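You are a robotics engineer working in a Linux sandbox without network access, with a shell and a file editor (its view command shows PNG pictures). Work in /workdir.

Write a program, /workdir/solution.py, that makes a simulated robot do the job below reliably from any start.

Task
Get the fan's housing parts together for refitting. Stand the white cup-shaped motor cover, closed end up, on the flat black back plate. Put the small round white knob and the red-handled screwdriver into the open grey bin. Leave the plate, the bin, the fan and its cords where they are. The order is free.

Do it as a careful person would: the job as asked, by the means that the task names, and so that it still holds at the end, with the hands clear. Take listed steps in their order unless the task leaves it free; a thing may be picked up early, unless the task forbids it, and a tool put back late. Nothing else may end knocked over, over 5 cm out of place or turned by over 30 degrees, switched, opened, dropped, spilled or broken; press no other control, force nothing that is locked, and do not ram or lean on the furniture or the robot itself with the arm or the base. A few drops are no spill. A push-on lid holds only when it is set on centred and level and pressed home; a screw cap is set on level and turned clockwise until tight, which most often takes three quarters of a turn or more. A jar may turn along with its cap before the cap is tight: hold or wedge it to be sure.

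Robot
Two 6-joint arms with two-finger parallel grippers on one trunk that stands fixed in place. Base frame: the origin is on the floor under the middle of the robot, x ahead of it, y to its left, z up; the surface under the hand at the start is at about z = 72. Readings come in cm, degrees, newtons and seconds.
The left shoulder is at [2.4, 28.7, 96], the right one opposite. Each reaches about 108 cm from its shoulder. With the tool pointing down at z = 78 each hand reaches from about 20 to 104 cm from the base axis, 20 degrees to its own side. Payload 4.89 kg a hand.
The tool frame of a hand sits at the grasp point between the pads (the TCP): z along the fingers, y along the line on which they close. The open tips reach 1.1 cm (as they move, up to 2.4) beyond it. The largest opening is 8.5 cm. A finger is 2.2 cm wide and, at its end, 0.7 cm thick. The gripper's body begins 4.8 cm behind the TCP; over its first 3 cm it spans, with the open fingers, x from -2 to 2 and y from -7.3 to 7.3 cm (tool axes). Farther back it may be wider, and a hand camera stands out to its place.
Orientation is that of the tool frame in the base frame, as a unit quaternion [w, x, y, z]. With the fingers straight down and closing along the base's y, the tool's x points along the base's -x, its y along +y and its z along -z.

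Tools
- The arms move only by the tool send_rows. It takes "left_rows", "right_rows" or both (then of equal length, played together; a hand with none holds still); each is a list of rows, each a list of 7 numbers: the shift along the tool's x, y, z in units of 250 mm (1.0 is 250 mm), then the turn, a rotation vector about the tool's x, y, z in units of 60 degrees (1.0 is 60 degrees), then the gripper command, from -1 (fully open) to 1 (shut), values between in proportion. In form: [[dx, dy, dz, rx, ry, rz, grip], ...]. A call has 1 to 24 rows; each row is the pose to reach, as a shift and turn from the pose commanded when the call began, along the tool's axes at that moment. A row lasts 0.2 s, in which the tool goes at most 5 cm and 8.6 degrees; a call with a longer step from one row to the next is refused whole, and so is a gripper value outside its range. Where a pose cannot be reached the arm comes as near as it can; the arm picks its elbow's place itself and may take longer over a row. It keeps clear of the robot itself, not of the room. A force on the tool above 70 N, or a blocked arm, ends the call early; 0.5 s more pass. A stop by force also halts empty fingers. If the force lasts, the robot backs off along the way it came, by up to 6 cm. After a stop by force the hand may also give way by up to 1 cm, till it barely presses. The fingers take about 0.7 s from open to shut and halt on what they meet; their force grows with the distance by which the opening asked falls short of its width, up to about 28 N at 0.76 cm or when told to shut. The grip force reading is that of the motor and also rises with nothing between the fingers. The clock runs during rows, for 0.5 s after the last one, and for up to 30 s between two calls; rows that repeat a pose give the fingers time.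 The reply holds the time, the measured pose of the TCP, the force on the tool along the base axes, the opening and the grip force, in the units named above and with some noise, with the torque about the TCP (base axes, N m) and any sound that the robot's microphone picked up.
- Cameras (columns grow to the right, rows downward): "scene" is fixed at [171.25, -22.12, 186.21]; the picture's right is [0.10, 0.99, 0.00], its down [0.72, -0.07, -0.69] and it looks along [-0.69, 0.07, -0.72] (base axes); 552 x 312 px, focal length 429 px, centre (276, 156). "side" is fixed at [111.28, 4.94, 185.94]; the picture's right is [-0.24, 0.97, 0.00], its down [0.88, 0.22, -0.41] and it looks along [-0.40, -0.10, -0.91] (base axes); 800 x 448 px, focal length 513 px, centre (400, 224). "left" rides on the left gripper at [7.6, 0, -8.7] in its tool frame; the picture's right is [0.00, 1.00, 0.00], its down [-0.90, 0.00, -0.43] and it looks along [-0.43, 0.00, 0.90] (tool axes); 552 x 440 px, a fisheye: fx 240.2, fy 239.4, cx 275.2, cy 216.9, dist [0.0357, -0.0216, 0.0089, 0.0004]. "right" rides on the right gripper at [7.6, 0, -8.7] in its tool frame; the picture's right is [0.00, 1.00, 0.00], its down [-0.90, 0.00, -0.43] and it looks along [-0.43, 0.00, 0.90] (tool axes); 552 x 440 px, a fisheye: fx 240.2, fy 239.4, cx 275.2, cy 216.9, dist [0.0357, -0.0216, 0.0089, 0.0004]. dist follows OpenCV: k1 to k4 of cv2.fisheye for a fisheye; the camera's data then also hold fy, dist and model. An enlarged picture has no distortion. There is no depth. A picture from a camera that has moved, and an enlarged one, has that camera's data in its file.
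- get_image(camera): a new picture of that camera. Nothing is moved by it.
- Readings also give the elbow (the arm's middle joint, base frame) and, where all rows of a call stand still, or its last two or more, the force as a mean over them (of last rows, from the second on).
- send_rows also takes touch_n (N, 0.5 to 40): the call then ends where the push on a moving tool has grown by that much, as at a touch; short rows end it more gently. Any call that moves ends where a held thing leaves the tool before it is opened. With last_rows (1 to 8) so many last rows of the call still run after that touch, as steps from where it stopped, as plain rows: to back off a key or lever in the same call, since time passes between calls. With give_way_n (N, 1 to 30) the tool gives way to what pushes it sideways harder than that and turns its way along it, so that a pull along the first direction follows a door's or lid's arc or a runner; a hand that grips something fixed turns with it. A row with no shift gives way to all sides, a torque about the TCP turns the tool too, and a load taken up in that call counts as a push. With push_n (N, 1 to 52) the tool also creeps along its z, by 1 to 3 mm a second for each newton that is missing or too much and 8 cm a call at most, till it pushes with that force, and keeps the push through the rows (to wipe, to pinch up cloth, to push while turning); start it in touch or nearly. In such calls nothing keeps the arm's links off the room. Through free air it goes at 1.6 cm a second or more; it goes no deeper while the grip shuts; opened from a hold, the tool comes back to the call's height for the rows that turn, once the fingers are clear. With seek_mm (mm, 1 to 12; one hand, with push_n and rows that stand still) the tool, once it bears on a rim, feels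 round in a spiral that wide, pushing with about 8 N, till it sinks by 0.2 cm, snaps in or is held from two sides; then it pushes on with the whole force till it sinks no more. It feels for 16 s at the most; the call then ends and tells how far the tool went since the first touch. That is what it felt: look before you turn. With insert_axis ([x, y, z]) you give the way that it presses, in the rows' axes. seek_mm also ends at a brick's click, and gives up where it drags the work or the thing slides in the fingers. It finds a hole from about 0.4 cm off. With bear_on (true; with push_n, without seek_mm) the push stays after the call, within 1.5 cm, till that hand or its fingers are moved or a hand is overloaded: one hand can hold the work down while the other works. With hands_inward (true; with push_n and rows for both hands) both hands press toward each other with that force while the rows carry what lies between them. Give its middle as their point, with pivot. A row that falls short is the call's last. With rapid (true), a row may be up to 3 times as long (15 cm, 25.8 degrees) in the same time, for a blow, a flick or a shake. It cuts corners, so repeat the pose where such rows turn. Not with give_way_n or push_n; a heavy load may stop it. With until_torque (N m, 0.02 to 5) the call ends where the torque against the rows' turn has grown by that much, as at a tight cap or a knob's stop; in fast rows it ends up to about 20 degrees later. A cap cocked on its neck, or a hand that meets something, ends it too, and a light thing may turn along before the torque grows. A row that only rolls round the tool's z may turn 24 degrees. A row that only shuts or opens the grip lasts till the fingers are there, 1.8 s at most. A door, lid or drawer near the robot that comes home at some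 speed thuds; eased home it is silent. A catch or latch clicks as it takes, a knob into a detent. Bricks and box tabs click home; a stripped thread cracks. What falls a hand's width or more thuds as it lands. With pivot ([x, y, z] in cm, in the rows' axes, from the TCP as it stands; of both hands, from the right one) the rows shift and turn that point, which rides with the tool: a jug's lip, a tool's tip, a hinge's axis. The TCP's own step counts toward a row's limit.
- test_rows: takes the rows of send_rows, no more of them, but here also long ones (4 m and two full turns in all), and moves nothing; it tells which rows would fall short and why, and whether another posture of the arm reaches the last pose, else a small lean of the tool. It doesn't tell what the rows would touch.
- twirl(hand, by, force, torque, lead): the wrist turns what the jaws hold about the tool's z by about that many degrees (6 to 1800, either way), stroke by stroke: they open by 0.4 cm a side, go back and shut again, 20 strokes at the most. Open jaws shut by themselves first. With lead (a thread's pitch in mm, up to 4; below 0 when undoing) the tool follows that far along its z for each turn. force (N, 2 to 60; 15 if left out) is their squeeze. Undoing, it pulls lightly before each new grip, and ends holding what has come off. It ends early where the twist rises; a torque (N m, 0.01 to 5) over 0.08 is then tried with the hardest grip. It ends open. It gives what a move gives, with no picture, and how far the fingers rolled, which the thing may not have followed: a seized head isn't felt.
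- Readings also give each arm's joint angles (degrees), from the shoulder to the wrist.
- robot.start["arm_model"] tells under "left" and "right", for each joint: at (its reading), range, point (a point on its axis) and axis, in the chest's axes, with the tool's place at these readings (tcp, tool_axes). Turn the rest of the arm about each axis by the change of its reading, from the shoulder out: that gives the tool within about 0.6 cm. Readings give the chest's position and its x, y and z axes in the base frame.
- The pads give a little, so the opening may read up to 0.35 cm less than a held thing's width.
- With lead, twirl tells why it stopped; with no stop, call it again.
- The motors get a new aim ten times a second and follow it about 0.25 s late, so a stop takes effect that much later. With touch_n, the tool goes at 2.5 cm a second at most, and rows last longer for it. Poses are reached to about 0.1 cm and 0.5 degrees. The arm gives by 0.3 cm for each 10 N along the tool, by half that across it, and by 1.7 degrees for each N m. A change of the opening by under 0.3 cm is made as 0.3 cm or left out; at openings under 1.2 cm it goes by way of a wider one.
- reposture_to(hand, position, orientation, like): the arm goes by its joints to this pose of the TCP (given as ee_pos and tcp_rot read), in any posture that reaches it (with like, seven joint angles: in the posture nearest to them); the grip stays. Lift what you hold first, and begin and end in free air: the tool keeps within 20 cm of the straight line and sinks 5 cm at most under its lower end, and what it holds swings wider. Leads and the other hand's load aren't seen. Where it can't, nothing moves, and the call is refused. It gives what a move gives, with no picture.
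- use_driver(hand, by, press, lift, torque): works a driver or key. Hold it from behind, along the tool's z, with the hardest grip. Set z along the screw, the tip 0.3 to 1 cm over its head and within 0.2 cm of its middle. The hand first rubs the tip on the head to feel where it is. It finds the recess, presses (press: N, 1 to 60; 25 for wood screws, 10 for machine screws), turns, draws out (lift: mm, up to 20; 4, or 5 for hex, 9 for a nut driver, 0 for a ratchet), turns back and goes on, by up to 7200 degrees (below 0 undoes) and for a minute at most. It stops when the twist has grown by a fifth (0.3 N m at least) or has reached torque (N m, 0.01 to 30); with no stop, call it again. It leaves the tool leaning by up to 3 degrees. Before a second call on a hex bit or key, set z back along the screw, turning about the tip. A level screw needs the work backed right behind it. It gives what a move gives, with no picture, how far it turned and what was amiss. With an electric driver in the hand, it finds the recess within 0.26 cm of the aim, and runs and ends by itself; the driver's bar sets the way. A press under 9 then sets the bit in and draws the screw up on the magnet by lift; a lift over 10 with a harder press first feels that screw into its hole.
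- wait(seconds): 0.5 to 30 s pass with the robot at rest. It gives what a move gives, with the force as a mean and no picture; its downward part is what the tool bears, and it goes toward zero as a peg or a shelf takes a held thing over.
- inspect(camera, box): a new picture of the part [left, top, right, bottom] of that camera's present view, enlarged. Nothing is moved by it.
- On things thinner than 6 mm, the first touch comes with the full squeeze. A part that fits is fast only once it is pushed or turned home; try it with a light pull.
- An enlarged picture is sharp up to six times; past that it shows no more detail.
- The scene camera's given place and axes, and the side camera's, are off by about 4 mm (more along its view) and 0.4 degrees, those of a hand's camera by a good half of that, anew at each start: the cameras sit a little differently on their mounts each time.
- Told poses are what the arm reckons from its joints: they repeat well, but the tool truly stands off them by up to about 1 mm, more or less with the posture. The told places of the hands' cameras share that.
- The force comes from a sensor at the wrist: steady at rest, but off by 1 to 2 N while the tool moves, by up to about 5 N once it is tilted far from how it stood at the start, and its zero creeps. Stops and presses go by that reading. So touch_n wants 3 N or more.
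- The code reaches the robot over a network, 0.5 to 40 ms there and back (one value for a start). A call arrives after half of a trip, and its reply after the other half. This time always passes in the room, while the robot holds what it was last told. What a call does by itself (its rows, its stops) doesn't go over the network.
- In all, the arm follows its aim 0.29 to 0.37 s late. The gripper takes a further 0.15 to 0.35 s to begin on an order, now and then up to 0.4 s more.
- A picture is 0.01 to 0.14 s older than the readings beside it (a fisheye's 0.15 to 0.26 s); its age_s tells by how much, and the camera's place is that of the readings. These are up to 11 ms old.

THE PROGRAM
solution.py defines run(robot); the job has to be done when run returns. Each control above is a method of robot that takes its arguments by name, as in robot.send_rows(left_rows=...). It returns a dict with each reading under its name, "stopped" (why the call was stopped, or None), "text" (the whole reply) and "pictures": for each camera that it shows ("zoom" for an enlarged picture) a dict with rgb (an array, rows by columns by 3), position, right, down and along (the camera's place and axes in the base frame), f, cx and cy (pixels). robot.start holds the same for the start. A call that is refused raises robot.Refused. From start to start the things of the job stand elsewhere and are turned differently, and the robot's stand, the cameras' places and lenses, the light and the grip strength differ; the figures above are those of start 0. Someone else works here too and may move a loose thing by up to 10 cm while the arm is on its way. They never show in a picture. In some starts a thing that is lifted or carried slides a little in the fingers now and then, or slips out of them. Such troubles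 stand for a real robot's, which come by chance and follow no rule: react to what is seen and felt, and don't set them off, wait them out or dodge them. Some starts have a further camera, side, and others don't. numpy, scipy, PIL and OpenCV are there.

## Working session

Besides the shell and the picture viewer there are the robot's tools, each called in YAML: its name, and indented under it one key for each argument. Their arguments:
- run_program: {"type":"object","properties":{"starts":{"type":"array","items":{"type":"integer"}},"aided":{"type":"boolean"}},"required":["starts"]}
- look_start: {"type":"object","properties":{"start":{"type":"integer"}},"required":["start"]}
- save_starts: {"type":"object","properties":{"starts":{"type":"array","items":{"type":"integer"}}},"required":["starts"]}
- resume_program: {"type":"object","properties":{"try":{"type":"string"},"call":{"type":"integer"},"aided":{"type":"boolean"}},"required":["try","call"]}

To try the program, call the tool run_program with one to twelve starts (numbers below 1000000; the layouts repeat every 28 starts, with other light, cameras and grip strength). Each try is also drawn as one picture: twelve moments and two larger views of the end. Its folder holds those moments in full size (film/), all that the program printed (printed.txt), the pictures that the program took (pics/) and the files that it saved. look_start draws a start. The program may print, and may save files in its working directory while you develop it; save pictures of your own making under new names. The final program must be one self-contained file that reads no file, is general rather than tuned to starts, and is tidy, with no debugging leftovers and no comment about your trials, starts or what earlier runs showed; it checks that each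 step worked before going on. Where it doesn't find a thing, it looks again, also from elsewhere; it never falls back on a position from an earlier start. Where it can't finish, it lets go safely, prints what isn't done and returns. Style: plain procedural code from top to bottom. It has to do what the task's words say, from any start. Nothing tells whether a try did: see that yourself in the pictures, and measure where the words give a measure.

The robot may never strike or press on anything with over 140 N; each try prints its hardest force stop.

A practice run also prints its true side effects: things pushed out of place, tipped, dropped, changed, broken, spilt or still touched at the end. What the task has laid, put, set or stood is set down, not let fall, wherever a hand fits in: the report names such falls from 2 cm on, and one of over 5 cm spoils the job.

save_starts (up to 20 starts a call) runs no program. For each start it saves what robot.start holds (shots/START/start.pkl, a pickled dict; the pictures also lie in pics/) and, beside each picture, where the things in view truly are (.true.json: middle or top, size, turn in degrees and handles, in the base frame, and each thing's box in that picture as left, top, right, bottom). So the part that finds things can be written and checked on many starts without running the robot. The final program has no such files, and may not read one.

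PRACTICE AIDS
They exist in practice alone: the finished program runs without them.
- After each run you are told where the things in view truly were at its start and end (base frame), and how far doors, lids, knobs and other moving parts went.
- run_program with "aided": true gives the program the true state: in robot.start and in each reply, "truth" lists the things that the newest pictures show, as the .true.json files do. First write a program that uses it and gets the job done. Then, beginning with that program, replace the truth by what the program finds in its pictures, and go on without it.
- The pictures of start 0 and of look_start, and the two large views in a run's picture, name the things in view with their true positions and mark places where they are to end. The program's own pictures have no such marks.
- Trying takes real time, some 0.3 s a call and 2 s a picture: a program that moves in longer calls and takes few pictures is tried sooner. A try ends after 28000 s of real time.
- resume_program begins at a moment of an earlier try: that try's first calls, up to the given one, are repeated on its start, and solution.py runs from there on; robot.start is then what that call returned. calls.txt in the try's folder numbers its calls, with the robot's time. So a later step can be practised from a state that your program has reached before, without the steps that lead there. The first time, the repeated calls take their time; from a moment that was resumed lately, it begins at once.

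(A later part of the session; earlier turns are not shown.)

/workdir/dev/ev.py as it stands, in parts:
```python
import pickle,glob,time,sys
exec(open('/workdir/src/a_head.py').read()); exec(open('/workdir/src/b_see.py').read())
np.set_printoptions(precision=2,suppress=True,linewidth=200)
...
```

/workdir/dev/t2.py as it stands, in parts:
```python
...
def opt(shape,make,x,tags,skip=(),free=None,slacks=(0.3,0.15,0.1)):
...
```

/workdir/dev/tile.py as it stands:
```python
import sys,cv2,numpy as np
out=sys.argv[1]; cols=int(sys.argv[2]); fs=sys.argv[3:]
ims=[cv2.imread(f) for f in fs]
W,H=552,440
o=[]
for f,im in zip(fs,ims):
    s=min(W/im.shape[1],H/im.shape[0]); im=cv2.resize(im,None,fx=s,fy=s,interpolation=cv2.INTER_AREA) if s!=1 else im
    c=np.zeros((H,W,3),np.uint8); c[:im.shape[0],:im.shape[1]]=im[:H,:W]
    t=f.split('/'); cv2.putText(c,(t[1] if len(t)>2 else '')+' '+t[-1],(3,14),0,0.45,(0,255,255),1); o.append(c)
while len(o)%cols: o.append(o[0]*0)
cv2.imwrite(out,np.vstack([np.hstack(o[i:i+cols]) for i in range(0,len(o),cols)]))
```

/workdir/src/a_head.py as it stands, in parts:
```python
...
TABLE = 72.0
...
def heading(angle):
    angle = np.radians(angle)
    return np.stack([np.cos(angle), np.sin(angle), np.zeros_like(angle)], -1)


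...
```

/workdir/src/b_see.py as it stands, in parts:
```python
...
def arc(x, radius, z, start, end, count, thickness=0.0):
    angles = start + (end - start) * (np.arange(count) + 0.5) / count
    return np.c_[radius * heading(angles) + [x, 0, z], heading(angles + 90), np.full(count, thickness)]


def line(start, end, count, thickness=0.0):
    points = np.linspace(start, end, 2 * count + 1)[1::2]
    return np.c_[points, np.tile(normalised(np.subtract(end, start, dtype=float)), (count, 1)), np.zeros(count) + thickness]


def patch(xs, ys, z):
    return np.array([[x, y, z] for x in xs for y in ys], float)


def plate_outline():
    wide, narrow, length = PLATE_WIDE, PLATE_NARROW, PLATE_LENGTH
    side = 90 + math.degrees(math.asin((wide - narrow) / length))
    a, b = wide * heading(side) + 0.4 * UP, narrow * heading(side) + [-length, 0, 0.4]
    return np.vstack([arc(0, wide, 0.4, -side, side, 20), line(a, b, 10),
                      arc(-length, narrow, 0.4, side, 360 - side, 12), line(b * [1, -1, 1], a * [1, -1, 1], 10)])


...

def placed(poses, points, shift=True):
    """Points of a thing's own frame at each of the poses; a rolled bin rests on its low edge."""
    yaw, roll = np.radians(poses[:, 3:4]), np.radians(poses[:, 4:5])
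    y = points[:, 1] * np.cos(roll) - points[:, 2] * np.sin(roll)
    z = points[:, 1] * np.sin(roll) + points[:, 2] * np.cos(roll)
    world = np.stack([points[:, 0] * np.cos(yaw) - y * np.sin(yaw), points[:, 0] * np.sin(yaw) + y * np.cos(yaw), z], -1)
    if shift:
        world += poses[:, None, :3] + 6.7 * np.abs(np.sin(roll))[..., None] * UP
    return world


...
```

View /workdir/dev/t.png

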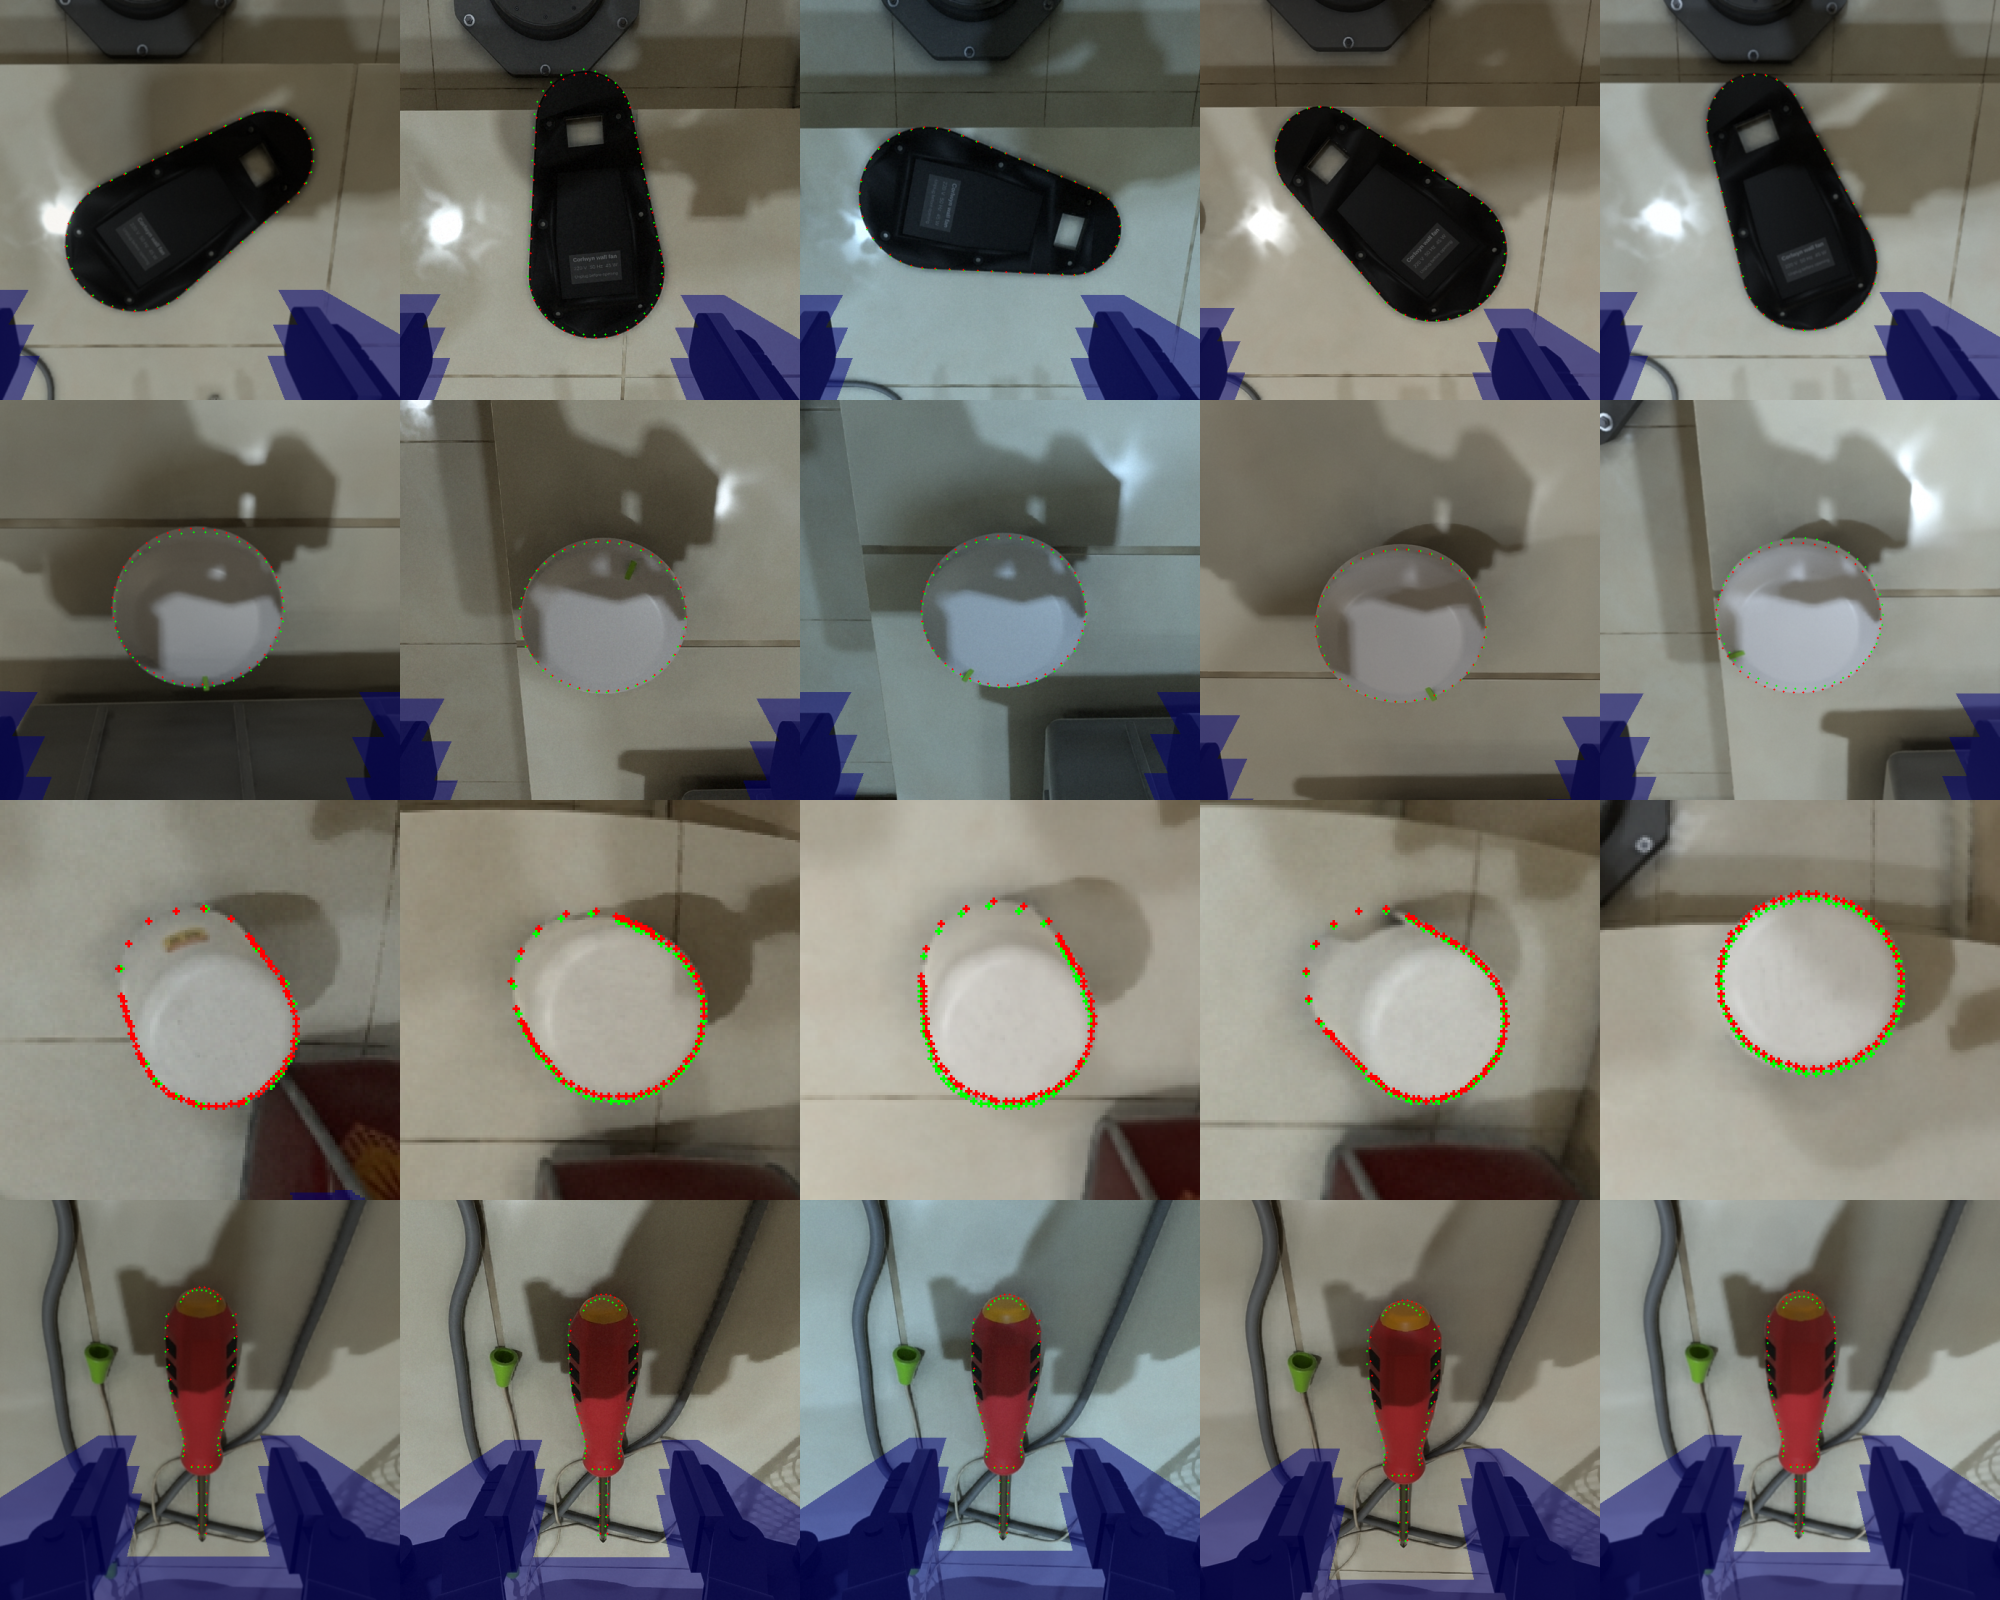

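```bash
cd /workdir && python - <<'E'
s=open('src/b_see.py').read()
a=s.index('def plate_outline'); b=s.index('def placed(')
s=s[:a]+'''def polyline(corners, counts):
    return np.vstack([line(a, b, count) for a, b, count in zip(corners, corners[1:], counts)])


def plate_outline():
    side = 90 + math.degrees(math.asin((PLATE_WIDE - PLATE_NARROW) / PLATE_LENGTH))
    a, b = PLATE_WIDE * heading(side), PLATE_NARROW * heading(side) - [PLATE_LENGTH, 0, 0]
    return np.vstack([arc(0, PLATE_WIDE, 0, -side, side, 20), line(a, b, 10),
                      arc(-PLATE_LENGTH, PLATE_NARROW, 0, side, 360 - side, 12), line(b * [1, -1, 1], a * [1, -1, 1], 10)])


def screwdriver_outline():
    profile = [(-5.1, 1.4), (-3.5, 1.58), (-1.0, 1.55), (1.0, 1.3), (3.0, 0.97), (4.4, 1.0)]
    parts = [arc(-5.15, 0.0, 0, 110, 250, 10, 0.9), arc(4.3, 0.0, -0.2, -50, 50, 4, 0.9),
             line([6, 0, -0.3], [15, 0, -0.8], 6, 0.3), line([15, 0, -0.8], [6, 0, -0.3], 6, 0.3)]
    for (x0, r0), (x1, r1) in zip(profile, profile[1:]):
        radii = np.linspace(r0, r1, 7)[1::2]
        parts += [line([x0, 0, 0], [x1, 0, 0], 3, radii), line([x1, 0, 0], [x0, 0, 0], 3, radii[::-1])]
    return np.vstack(parts)


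def pad_outline():
    corners = np.array([[1, 5.05, 0.2], [1, 5.05, 1], [1, 4.25, 1], [-1, 4.25, 1], [-1, 4.25, -2.6]])
    return np.vstack([polyline(corners * [1, side, 1], (3, 6, 8, 10)) for side in (1, -1)])


def bin_outline():
    rim = [[x, y, BIN_HEIGHT] for x, y in ((-11.8, -6.4), (-11.8, -7.4), (11.5, -7.4), (11.5, 7.4), (-11.8, 7.4), (-11.8, 6.4))]
    floor = [[x, y, BIN_FLOOR] for x, y in ((-11.0, -6.9), (9.65, -6.9), (9.65, 6.9), (-11.0, 6.9), (-11.0, -6.9))]
    return np.vstack([polyline(rim, (3, 16, 14, 16, 3)), polyline(floor, (10, 8, 10, 8)),
                      line([-11.85, 6.4, 6.4], [-11.85, -6.4, 6.4], 10)])


PLATE_WIDE, PLATE_NARROW, PLATE_LENGTH, PLATE_SEAT = 6.75, 4.4, 14.5, 0.5
BIN_HALF_LENGTH, BIN_HALF_WIDTH, BIN_HEIGHT, BIN_FLOOR = 11.75, 7.5, 12.6, 0.4
COVER_HEIGHT, COVER_FOOT = 14.6, 6.3

# A pose is (x, y, z, yaw, roll).  The origins: the foot of the knob, the cover and the bin, the
# middle of the plate's wide end, and the place on the screwdriver's handle where it is gripped.
KNOB = dict(name="knob", colour="white", z=TABLE, steps=[1, 1, 0, 0, 0], least=0.4,
            outline=arc(0, 2.75, 2.65, 0, 360, 48, 0.35), inside=patch([-1.4, 0, 1.4], [-1.4, 0, 1.4], 3.5))
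COVER = dict(name="motor cover", colour="white", z=TABLE, steps=[1, 1, 0, 0, 0], least=0.35, wall=(5.2, 5.9),
             outline=arc(0, 3.9, 13.1, 0, 360, 64, 1.15), inside=patch([-2.8, 0, 2.8], [-2.8, 0, 2.8], COVER_HEIGHT))
PLATE = dict(name="back plate", colour="black", z=TABLE, steps=[1, 1, 0, 5, 0], least=0.4,
             outline=plate_outline(), inside=patch([-10, -7, -4, 0, 4], [-3.5, 0, 3.5], 0.6))
SCREWDRIVER = dict(name="screwdriver", colour="red", z=TABLE + 1.55, steps=[1, 1, 0, 8, 0], least=0.35,
                   outline=screwdriver_outline(), inside=patch([-4, -2, 0, 2, 4], [0], 0.4))
BIN = dict(name="bin", colour="grey", z=TABLE, steps=[1, 1, 0, 5, 4], least=0.35,
           outline=bin_outline(), inside=patch([-6, -2, 2, 6, 9], [-4, 0, 4], 8))
PADS = dict(colour="free", steps=[1, 1, 1, 0, 0], outline=pad_outline(), inside=patch([0], [-4.25, 4.25], -1))


'''+s[b:]
open('src/b_see.py','w').write(s)
E
python dev/ev.py; cat runs/006_start0/printed.txt | cut -c1-220; ls runs/006_start0/pics/*.png | xargs -n1 basename | tr '\n' ' '; cat dev/e5.py; cat runs/008_start15/printed.txt | cut -c1-200
```

```text
bin R1 1.4s 0.68[0.16 -0.09 0.5 0.9] 0.61[0.16 0.17 0.0 0.5] 0.58[0.06 -1.09 -0.6 -4.4] 0.66[0.01 0.10 0.0 0.4] 0.61[-0.01 -1.29 -0.1 -5.2] 0.66[-0.10 -0.17 0.4 0.1]
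bin bin 0.7s 0.72[0.11 -0.16 0.2 0.4] 0.63[0.10 0.06 0.1 0.6] 0.62[-0.15 0.09 -0.2 0.5] 0.75[-0.02 0.08 0.1 0.6] 0.70[-0.11 -0.20 0.0 0.3] 0.70[-0.19 -0.20 0.0 0.2]
bin binz 0.8s 0.75[0.15 -0.02 0.3 0.7] 0.60[0.19 0.16 0.1 1.0] 0.69[-0.02 0.20 0.1 0.6] 0.76[-0.01 0.23 0.1 1.0] 0.76[-0.06 -0.08 0.2 0.4] 0.75[-0.06 -0.07 0.2 0.6]
screw R2 0.3s 0.77[0.29 -0.25 -0.2] 0.77[0.42 0.05 0.0] 0.79[0.03 -0.08 -0.4] 0.77[0.16 0.05 -0.3] 0.77[-0.06 -0.33 -0.1] 0.77[-0.17 -0.30 -0.2]
screw sd17 0.2s 0.68[0.20 -0.03 -0.1] 0.65[0.09 0.01 0.2] 0.72[0.06 -0.06 -0.2] 0.64[0.05 0.11 -0.1] 0.69[0.07 -0.16 -0.2] 0.65[-0.05 -0.20 -0.2]
screw sd8 0.2s 0.61[0.10 0.05 -0.2] 0.57[0.04 0.06 0.1] 0.65[0.04 0.01 -0.1] 0.57[0.03 0.11 0.1] 0.62[-0.04 -0.11 -0.1] 0.57[-0.05 -0.11 -0.2]
screw sd8z 0.4s 0.55[0.09 0.10 -0.2] 0.53[-0.01 0.10 0.2] 0.59[0.01 0.03 -0.1] 0.51[-0.00 0.19 -0.2] 0.57[-0.06 -0.02 -0.2] 0.50[-0.05 -0.02 -0.2]
knob R1 0.3s 0.76[0.08 -0.22] 0.74[0.05 -0.04] 0.75[-0.16 -0.09] 0.76[-0.15 0.01] 0.61[-0.35 -0.26] 0.69[-0.24 -0.40]
knob knob20 0.1s 0.67[-0.20 0.10] 0.76[0.01 0.00] 0.68[-0.11 0.04] 0.71[-0.21 0.01] 0.74[-0.21 -0.16] 0.69[-0.20 -0.07]
knob knob9 0.2s 0.60[-0.11 0.18] 0.64[0.03 0.10] 0.61[-0.06 0.16] 0.62[-0.11 0.10] 0.71[-0.06 -0.11] 0.60[-0.11 0.04]
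knob knob9z 0.4s 0.59[-0.06 0.13] 0.63[0.06 0.03] 0.61[-0.02 0.09] 0.64[-0.06 0.01] 0.73[-0.06 -0.16] 0.58[-0.06 -0.05]
back  L1 0.5s 0.83[-0.22 -0.10 -0.1] 0.85[-0.09 -0.23 -0.7] 0.82[-0.60 -0.04 -0.2] 0.81[-0.03 -0.09 0.3] 0.84[-0.20 -0.22 -0.3] 0.82[-0.07 -0.04 -0.4]
back  plate 0.2s 0.84[-0.02 -0.15 0.0] 0.84[0.17 0.06 -0.2] 0.83[-0.15 -0.05 -0.6] 0.91[-0.09 0.10 0.2] 0.86[-0.08 -0.20 -0.3] 0.89[-0.06 -0.24 -0.3]
back  platez 0.2s 0.85[0.05 -0.11 -0.1] 0.73[0.33 0.15 -0.2] 0.81[-0.06 0.03 -0.4] 0.85[-0.04 0.15 0.2] 0.91[-0.05 -0.10 -0.1] 0.87[-0.04 -0.15 -0.1]
motor L1 L2 1.0s 0.64[0.03 0.01] 0.67[-0.20 -0.05] 0.66[-0.38 0.09] 0.70[-0.06 0.15] 0.66[-0.26 -0.14] 0.65[-0.22 -0.22]
motor cover22 0.2s 0.64[-0.11 -0.11] 0.70[-0.25 -0.10] 0.73[-0.20 0.21] 0.67[-0.26 -0.21] 0.78[0.01 -0.11] 0.70[-0.21 -0.35]
motor cover13 0.2s 0.45[-0.23 -0.07] 0.48[0.08 0.09] 0.48[-0.24 6.90] 0.41[-0.23 0.13] 0.48[-0.05 0.01] 0.43[-0.25 -0.31]
motor cover13z 0.2s 0.47[-0.18 -0.05] 0.43[0.14 0.15] 0.45[-0.16 6.83] 0.41[0.11 -0.14] 0.44[-0.04 0.04] 0.44[-0.17 -0.44]
   truth [63.3, 28.6, 79.3] -35.0 0
   truth [63.3, 28.6, 79.3] -35.0 0
   truth [63.3, 28.6, 79.3] -35.0 0
   truth [63.3, 28.6, 79.3] -35.0 0
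   truth [63.3, 28.6, 79.3] -35.0 0
   truth [63.3, 28.6, 79.3] -35.0 0
drag start 11.7 L [64.22, 33.99, 83.48] [0.4, -0.1, 0.4] [-0.01, 0.04, 0.01] 8.52 R [50.67, -38.19, 110.58] [0.2, -0.1, 0.5] [0.01, 0.03, 0.0] 8.52 None
   truth [63.3, 28.6, 79.3] -35.0 0
drag 13.5 L [63.68, 31.03, 83.47] [0.2, 0.9, 0.5] [-0.08, 0.05, -0.03] 8.52 R [50.66, -38.19, 110.58] [-0.1, 0.1, 0.3] [-0.02, -0.02, 0.0] 8.52 None
   truth [62.9, 26.8, 79.3] -34.0 0
drag 15.2 L [63.16, 28.1, 83.5] [0.4, 0.8, 0.3] [-0.08, 0.08, 0.0] 8.52 R [50.66, -38.19, 110.58] [0.1, 0.1, 0.5] [-0.01, 0.02, 0.0] 8.52 None
   truth [62.4, 23.9, 79.3] -34.0 0
   truth [62.4, 23.9, 79.3] -34.0 0
hover 20.2 L [63.48, 29.91, 84.47] [-0.1, 0.4, -0.8] [-0.1, -0.03, 0.01] 8.52 R [61.01, 16.05, 97.48] [1.3, 1.1, 0.6] [-0.18, 0.17, 0.01] 8.52 None
down 26.5 L [63.42, 29.25, 83.48] [0.0, 0.5, 0.1] [-0.07, 0.01, 0.0] 8.52 R [61.34, 17.92, 83.56] [1.1, 1.0, 0.1] [-0.13, 0.15, 0.0] 8.52 None
close 27.9 L [63.26, 28.96, 83.46] [-0.3, 0.8, -0.2] [-0.11, -0.04, 0.02] 8.52 R [61.47, 18.22, 83.56] [1.4, 0.4, 0.1] [-0.07, 0.16, 0.04] 8.52 None
close 29.2 L [63.23, 28.66, 83.46] [-0.3, 0.4, -0.2] [-0.06, -0.05, 0.04] 8.52 R [61.49, 18.48, 83.58] [0.6, 0.1, 0.1] [-0.04, 0.08, -0.04] 8.52 None
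close 30.5 L [63.22, 28.37, 83.47] [0.0, 0.5, -0.2] [-0.09, 0.0, 0.0] 8.52 R [61.54, 18.82, 83.56] [1.1, 0.3, 0.1] [-0.06, 0.13, 0.0] 8.52 None
close 31.8 L [63.18, 28.07, 83.5] [1.6, 2.3, -0.5] [-0.08, -0.12, 0.08] 8.57 R [61.52, 19.05, 83.55] [-0.6, -1.5, -0.1] [-0.05, 0.15, 0.14] 8.52 None
close 33.1 L [63.22, 28.01, 83.5] [3.5, 8.7, -1.4] [0.02, -0.07, -0.2] 8.57 R [61.62, 19.14, 83.6] [-2.6, -7.8, 0.5] [-0.09, 0.16, 0.45] 8.52 None
   truth [62.4, 23.8, 79.3] -35.0 0
   truth [62.4, 23.8, 79.3] -35.0 0
lift 35.5 L [63.17, 27.98, 85.94] [4.4, 8.0, -1.6] [0.05, 0.01, -0.17] 8.57 R [61.55, 19.15, 86.1] [-3.6, -7.5, -0.4] [-0.03, 0.1, 0.37] 8.57 None
   truth [62.4, 23.7, 81.8] -35.0 1
carry 38.1 L [65.29, 22.17, 85.88] [4.1, 8.1, -1.3] [-0.02, -0.06, -0.1] 8.57 R [63.65, 13.39, 86.05] [-3.3, -6.7, 0.2] [-0.11, 0.16, 0.41] 8.57 None
   truth [64.5, 17.9, 81.7] -36.0 1
carry 40.7 L [67.41, 16.41, 85.9] [3.6, 7.6, -1.2] [0.0, -0.04, -0.14] 8.57 R [65.78, 7.65, 86.08] [-2.8, -6.5, 0.3] [-0.1, 0.17, 0.38] 8.57 None
   truth [66.6, 12.2, 81.7] -36.0 1
carry 43.2 L [69.52, 10.58, 85.85] [4.3, 6.1, -1.3] [0.03, -0.01, -0.03] 8.57 R [67.89, 1.82, 86.02] [-3.7, -5.3, 0.4] [-0.12, 0.11, 0.31] 8.57 None
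   truth [68.8, 6.3, 81.7] -36.0 1
   truth [68.8, 6.3, 81.7] -36.0 1
   truth [68.8, 6.3, 81.7] -36.0 1
lower 44.6 L [69.53, 10.63, 85.57] [4.4, 5.9, -1.4] [0.03, -0.07, 0.01] 8.57 R [67.92, 1.81, 85.72] [-3.8, -5.4, 0.2] [-0.04, 0.16, 0.34] 8.52 None
lower 46.0 L [69.5, 10.6, 85.32] [4.2, 6.2, -0.9] [-0.01, -0.04, 0.0] 8.57 R [67.9, 1.81, 85.44] [-3.6, -5.4, 0.2] [-0.09, 0.13, 0.33] 8.52 None
lower 47.3 L [69.52, 10.59, 84.97] [3.4, 6.8, -1.0] [0.05, -0.07, -0.12] 8.57 R [67.87, 1.83, 85.15] [-2.7, -6.8, 0.6] [-0.07, 0.15, 0.38] 8.52 None
lower 48.6 L [69.55, 10.62, 84.78] [4.0, 6.2, -1.1] [0.03, -0.12, -0.01] 8.57 R [67.93, 1.86, 84.89] [-3.2, -5.9, 0.9] [-0.08, 0.18, 0.36] 8.52 None
lower 50.0 L [69.53, 10.59, 84.42] [3.4, 6.5, -0.9] [0.13, -0.07, -0.11] 8.57 R [67.89, 1.86, 84.53] [-2.3, -6.4, 0.5] [-0.04, 0.2, 0.4] 8.52 None
lower 51.3 L [69.56, 10.63, 84.13] [4.7, 6.2, -0.9] [0.02, 0.01, -0.04] 8.57 R [67.93, 1.85, 84.21] [-3.3, -5.9, 0.7] [-0.07, 0.14, 0.34] 8.52 None
lower 52.6 L [69.52, 10.56, 84.07] [2.7, 5.8, 4.3] [-0.04, 0.02, -0.1] 8.57 R [67.89, 1.8, 84.12] [-4.9, -7.5, 3.7] [-0.03, 0.24, 0.43] 8.52 None
   truth [68.8, 6.4, 79.8] -36.0 0
open 54.8 L [69.69, 12.38, 83.8] [0.0, -0.1, -0.3] [-0.05, 0.0, 0.0] 8.52 R [67.6, 0.04, 83.94] [0.9, 0.5, -0.1] [-0.06, 0.13, -0.01] 8.52 None
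   truth [68.8, 6.4, 79.8] -36.0 0
   truth [68.8, 6.4, 79.8] -36.0 0
[68.65        6.48275496 83.5       ]
000_left.png 000_right.png 000_scene.png 000_side.png 002_left.png 004_left.png 007_left.png 009_left.png 011_left.png 013_left.png 016_left.png 018_left.png 020_left.png 021_scene.png 032_left.png 033_right.png 035_scene.png 037_scene.png 039_scene.png 041_scene.png 042_left.png 043_right.png 052_scene.png 054_scene.png 056_scene.png def run(robot):
    init(robot); Z=np.array([0,0,1.]); h='right'; np.set_printoptions(precision=1,suppress=True)
    T={t['name']:t for t in robot.start['truth']}
    b=np.array(T['parts bin']['centre']); b[2]=0
    def probe(h,p,d,R,tag):
        move(h,b+p,R,grip=1); move(h,b+p+np.array(d),R,step=0.5,touch_n=3); print(tag,pose(h)[0]-b,np.array(S['r'][h+'_contact_force']),(S['r']['stopped'] or '')[:60]); move(h,b+p,R)
    move(h,b+[0,-15,108],DOWN,grip=1)
    for p in ([5,-18,102],[-4,-18,102],[-7,-18,102],[-10,-18,102]): probe(h,p,[0,0,-6],DOWN,'top(z-2.4)')
    move(h,b+[-16,-18,102],DOWN); probe(h,[-16,-18,95],[10,0,0],DOWN,'front(x+1.1)')
    move(h,b+[-16,-18,104],DOWN);move(h,b+[3,-4,104],DOWN); probe(h,[3,-4,95.5],[0,-8,0],DOWN,'side(y-0.7)')
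    # forearm on bed
    move(h,b+[0,0,104],DOWN)
    R=frame(90,0); 
    move(h,b+[-1.5,3,92],R); move(h,b+[-1.5,3,80],R)
    for x,lean in ((1.5,6),(-1.5,10),(-1.5,6),(-1.5,0),(-4,0)):
        R=Ry(-lean)@frame(90,0); move(h,b+[x,2.5,82],R)
        for z in (79,78,77,76.5,76,75.6):
            move(h,b+[x,2.5,z],R,hold=1); e=pose(h)[0]-b-[x,2.5,z]
            if e[2]>0.25: break
        print('forearm',x,lean,z,e,'J4',fk(h)[4]-b,'W',fk(h)[5]-b); move(h,b+[x,2.5,82],R)
    move(h,b+[0,2.5,100],R)
    h='left'; R=frame(270,0)
    move(h,b+[0,70,104],R,grip=1); 
    R=frame(180,20); move(h,b+[0,92,100],R); probe(h,[0,92,90],[12,0,0],R,'mat front (x+1.85)')
    probe(h,[0,87,90],[12,0,0],R,'mat front (x+1.85)')
    move(h,b+[0,70,100],R);R=frame(270,25); move(h,b+[14,76,95],R); probe(h,[14,76,90],[0,12,0],R,'mat face(y+2)')
top(z-2.4) [  5.  -18.   98.1] [ 0.1 -0.3  1.1] stopped in row 11 (right hand): the force on the tool change
top(z-2.4) [ -4.  -18.1  98.1] [ 0.1 -0.1  1.4] stopped in row 10 (right hand): the force on the tool change
top(z-2.4) [ -7.  -17.9  97.6] [-1.4 -0.2  0.8] stopped in row 12 (right hand): the force on the tool change
top(z-2.4) [-10. -18.  96.] [ 0.  -0.1 -0.1] 
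front(x+1.1) [ -8.  -18.   95.1] [-1.1 -0.1 -0.5] stopped in row 18 (right hand): the force on the tool change
side(y-0.7) [ 3.  -9.6 95.5] [0.1 1.7 0.1] stopped in row 14 (right hand): the force on the tool change
forearm 1.5 6 76.5 [ 0.  -0.   0.4] J4 [-10.8 -10.3  99.8] W [-11.    2.4  99.8]
forearm -1.5 10 75.6 [-0.  0.  0.] J4 [-15.4 -10.4  97.6] W [-15.5   2.3  97.6]
forearm -1.5 6 75.6 [0. 0. 0.] J4 [-13.6 -10.2  98.7] W [-13.9   2.5  98.7]
forearm -1.5 0 75.6 [ 0.  -0.1  0. ] J4 [-11.2 -10.2  99.8] W [-11.4   2.5  99.8]
forearm -4 0 75.6 [ 0.  -0.1  0. ] J4 [-13.8 -10.5  99.9] W [-14.    2.2  99.9]
mat front (x+1.85) [ 4.7 92.  90.1] [-0.6 -0.3  0.2] stopped in row 12 (left hand): the force on the tool changed
mat front (x+1.85) [ 5.4 87.  90. ] [0.4 0.1 0.1] stopped in row 13 (left hand): the force on the tool changed
mat face(y+2) [14.1 83.5 90.3] [ 2.3  2.  -3.5] stopped in row 20 (left hand): the arm was blocked (forearm 
```

```bash
cd /workdir && python dev/tile.py dev/t.png 3 runs/006_start0/pics/{020_left,032_left,033_right,041_scene,042_left,043_right}.png; cat > dev/t3.py <<'E'
exec(open('/workdir/dev/t2.py').read().split("\nif __name__")[0])
f=lambda r,z,t,a,b:dict(outline=arc(0,r,z,0,360,64,t),wall=(a,b))
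opt(COVER,f,[4.1,13.5,1.1,5.25,5.8],['cover13','cover13z'],skip=(2,))
opt(COVER,f,[4.1,13.5,1.1,5.25,5.8],['cover13','cover22','L1','L2'],skip=(2,))
E
python dev/t3.py
```

```text
motor cover 0.3 [ 4.   13.4   1.1   4.05  4.6 ] 0.4778572557222871
motor cover 0.15 [ 4.   13.4   1.1   3.45  4.  ] 0.47665182598143324
motor cover 0.1 [ 4.   13.37  1.1   3.05  3.6 ] 0.43384937646479826
motor cover 0.3 [ 3.9  13.4   1.1   5.15  5.9 ] 0.481052624287868
motor cover 0.15 [ 4.   13.25  1.1   5.25  5.9 ] 0.45797958688929147
motor cover 0.1 [ 4.03 13.15  1.1   5.25  5.9 ] 0.44731110993236295
```

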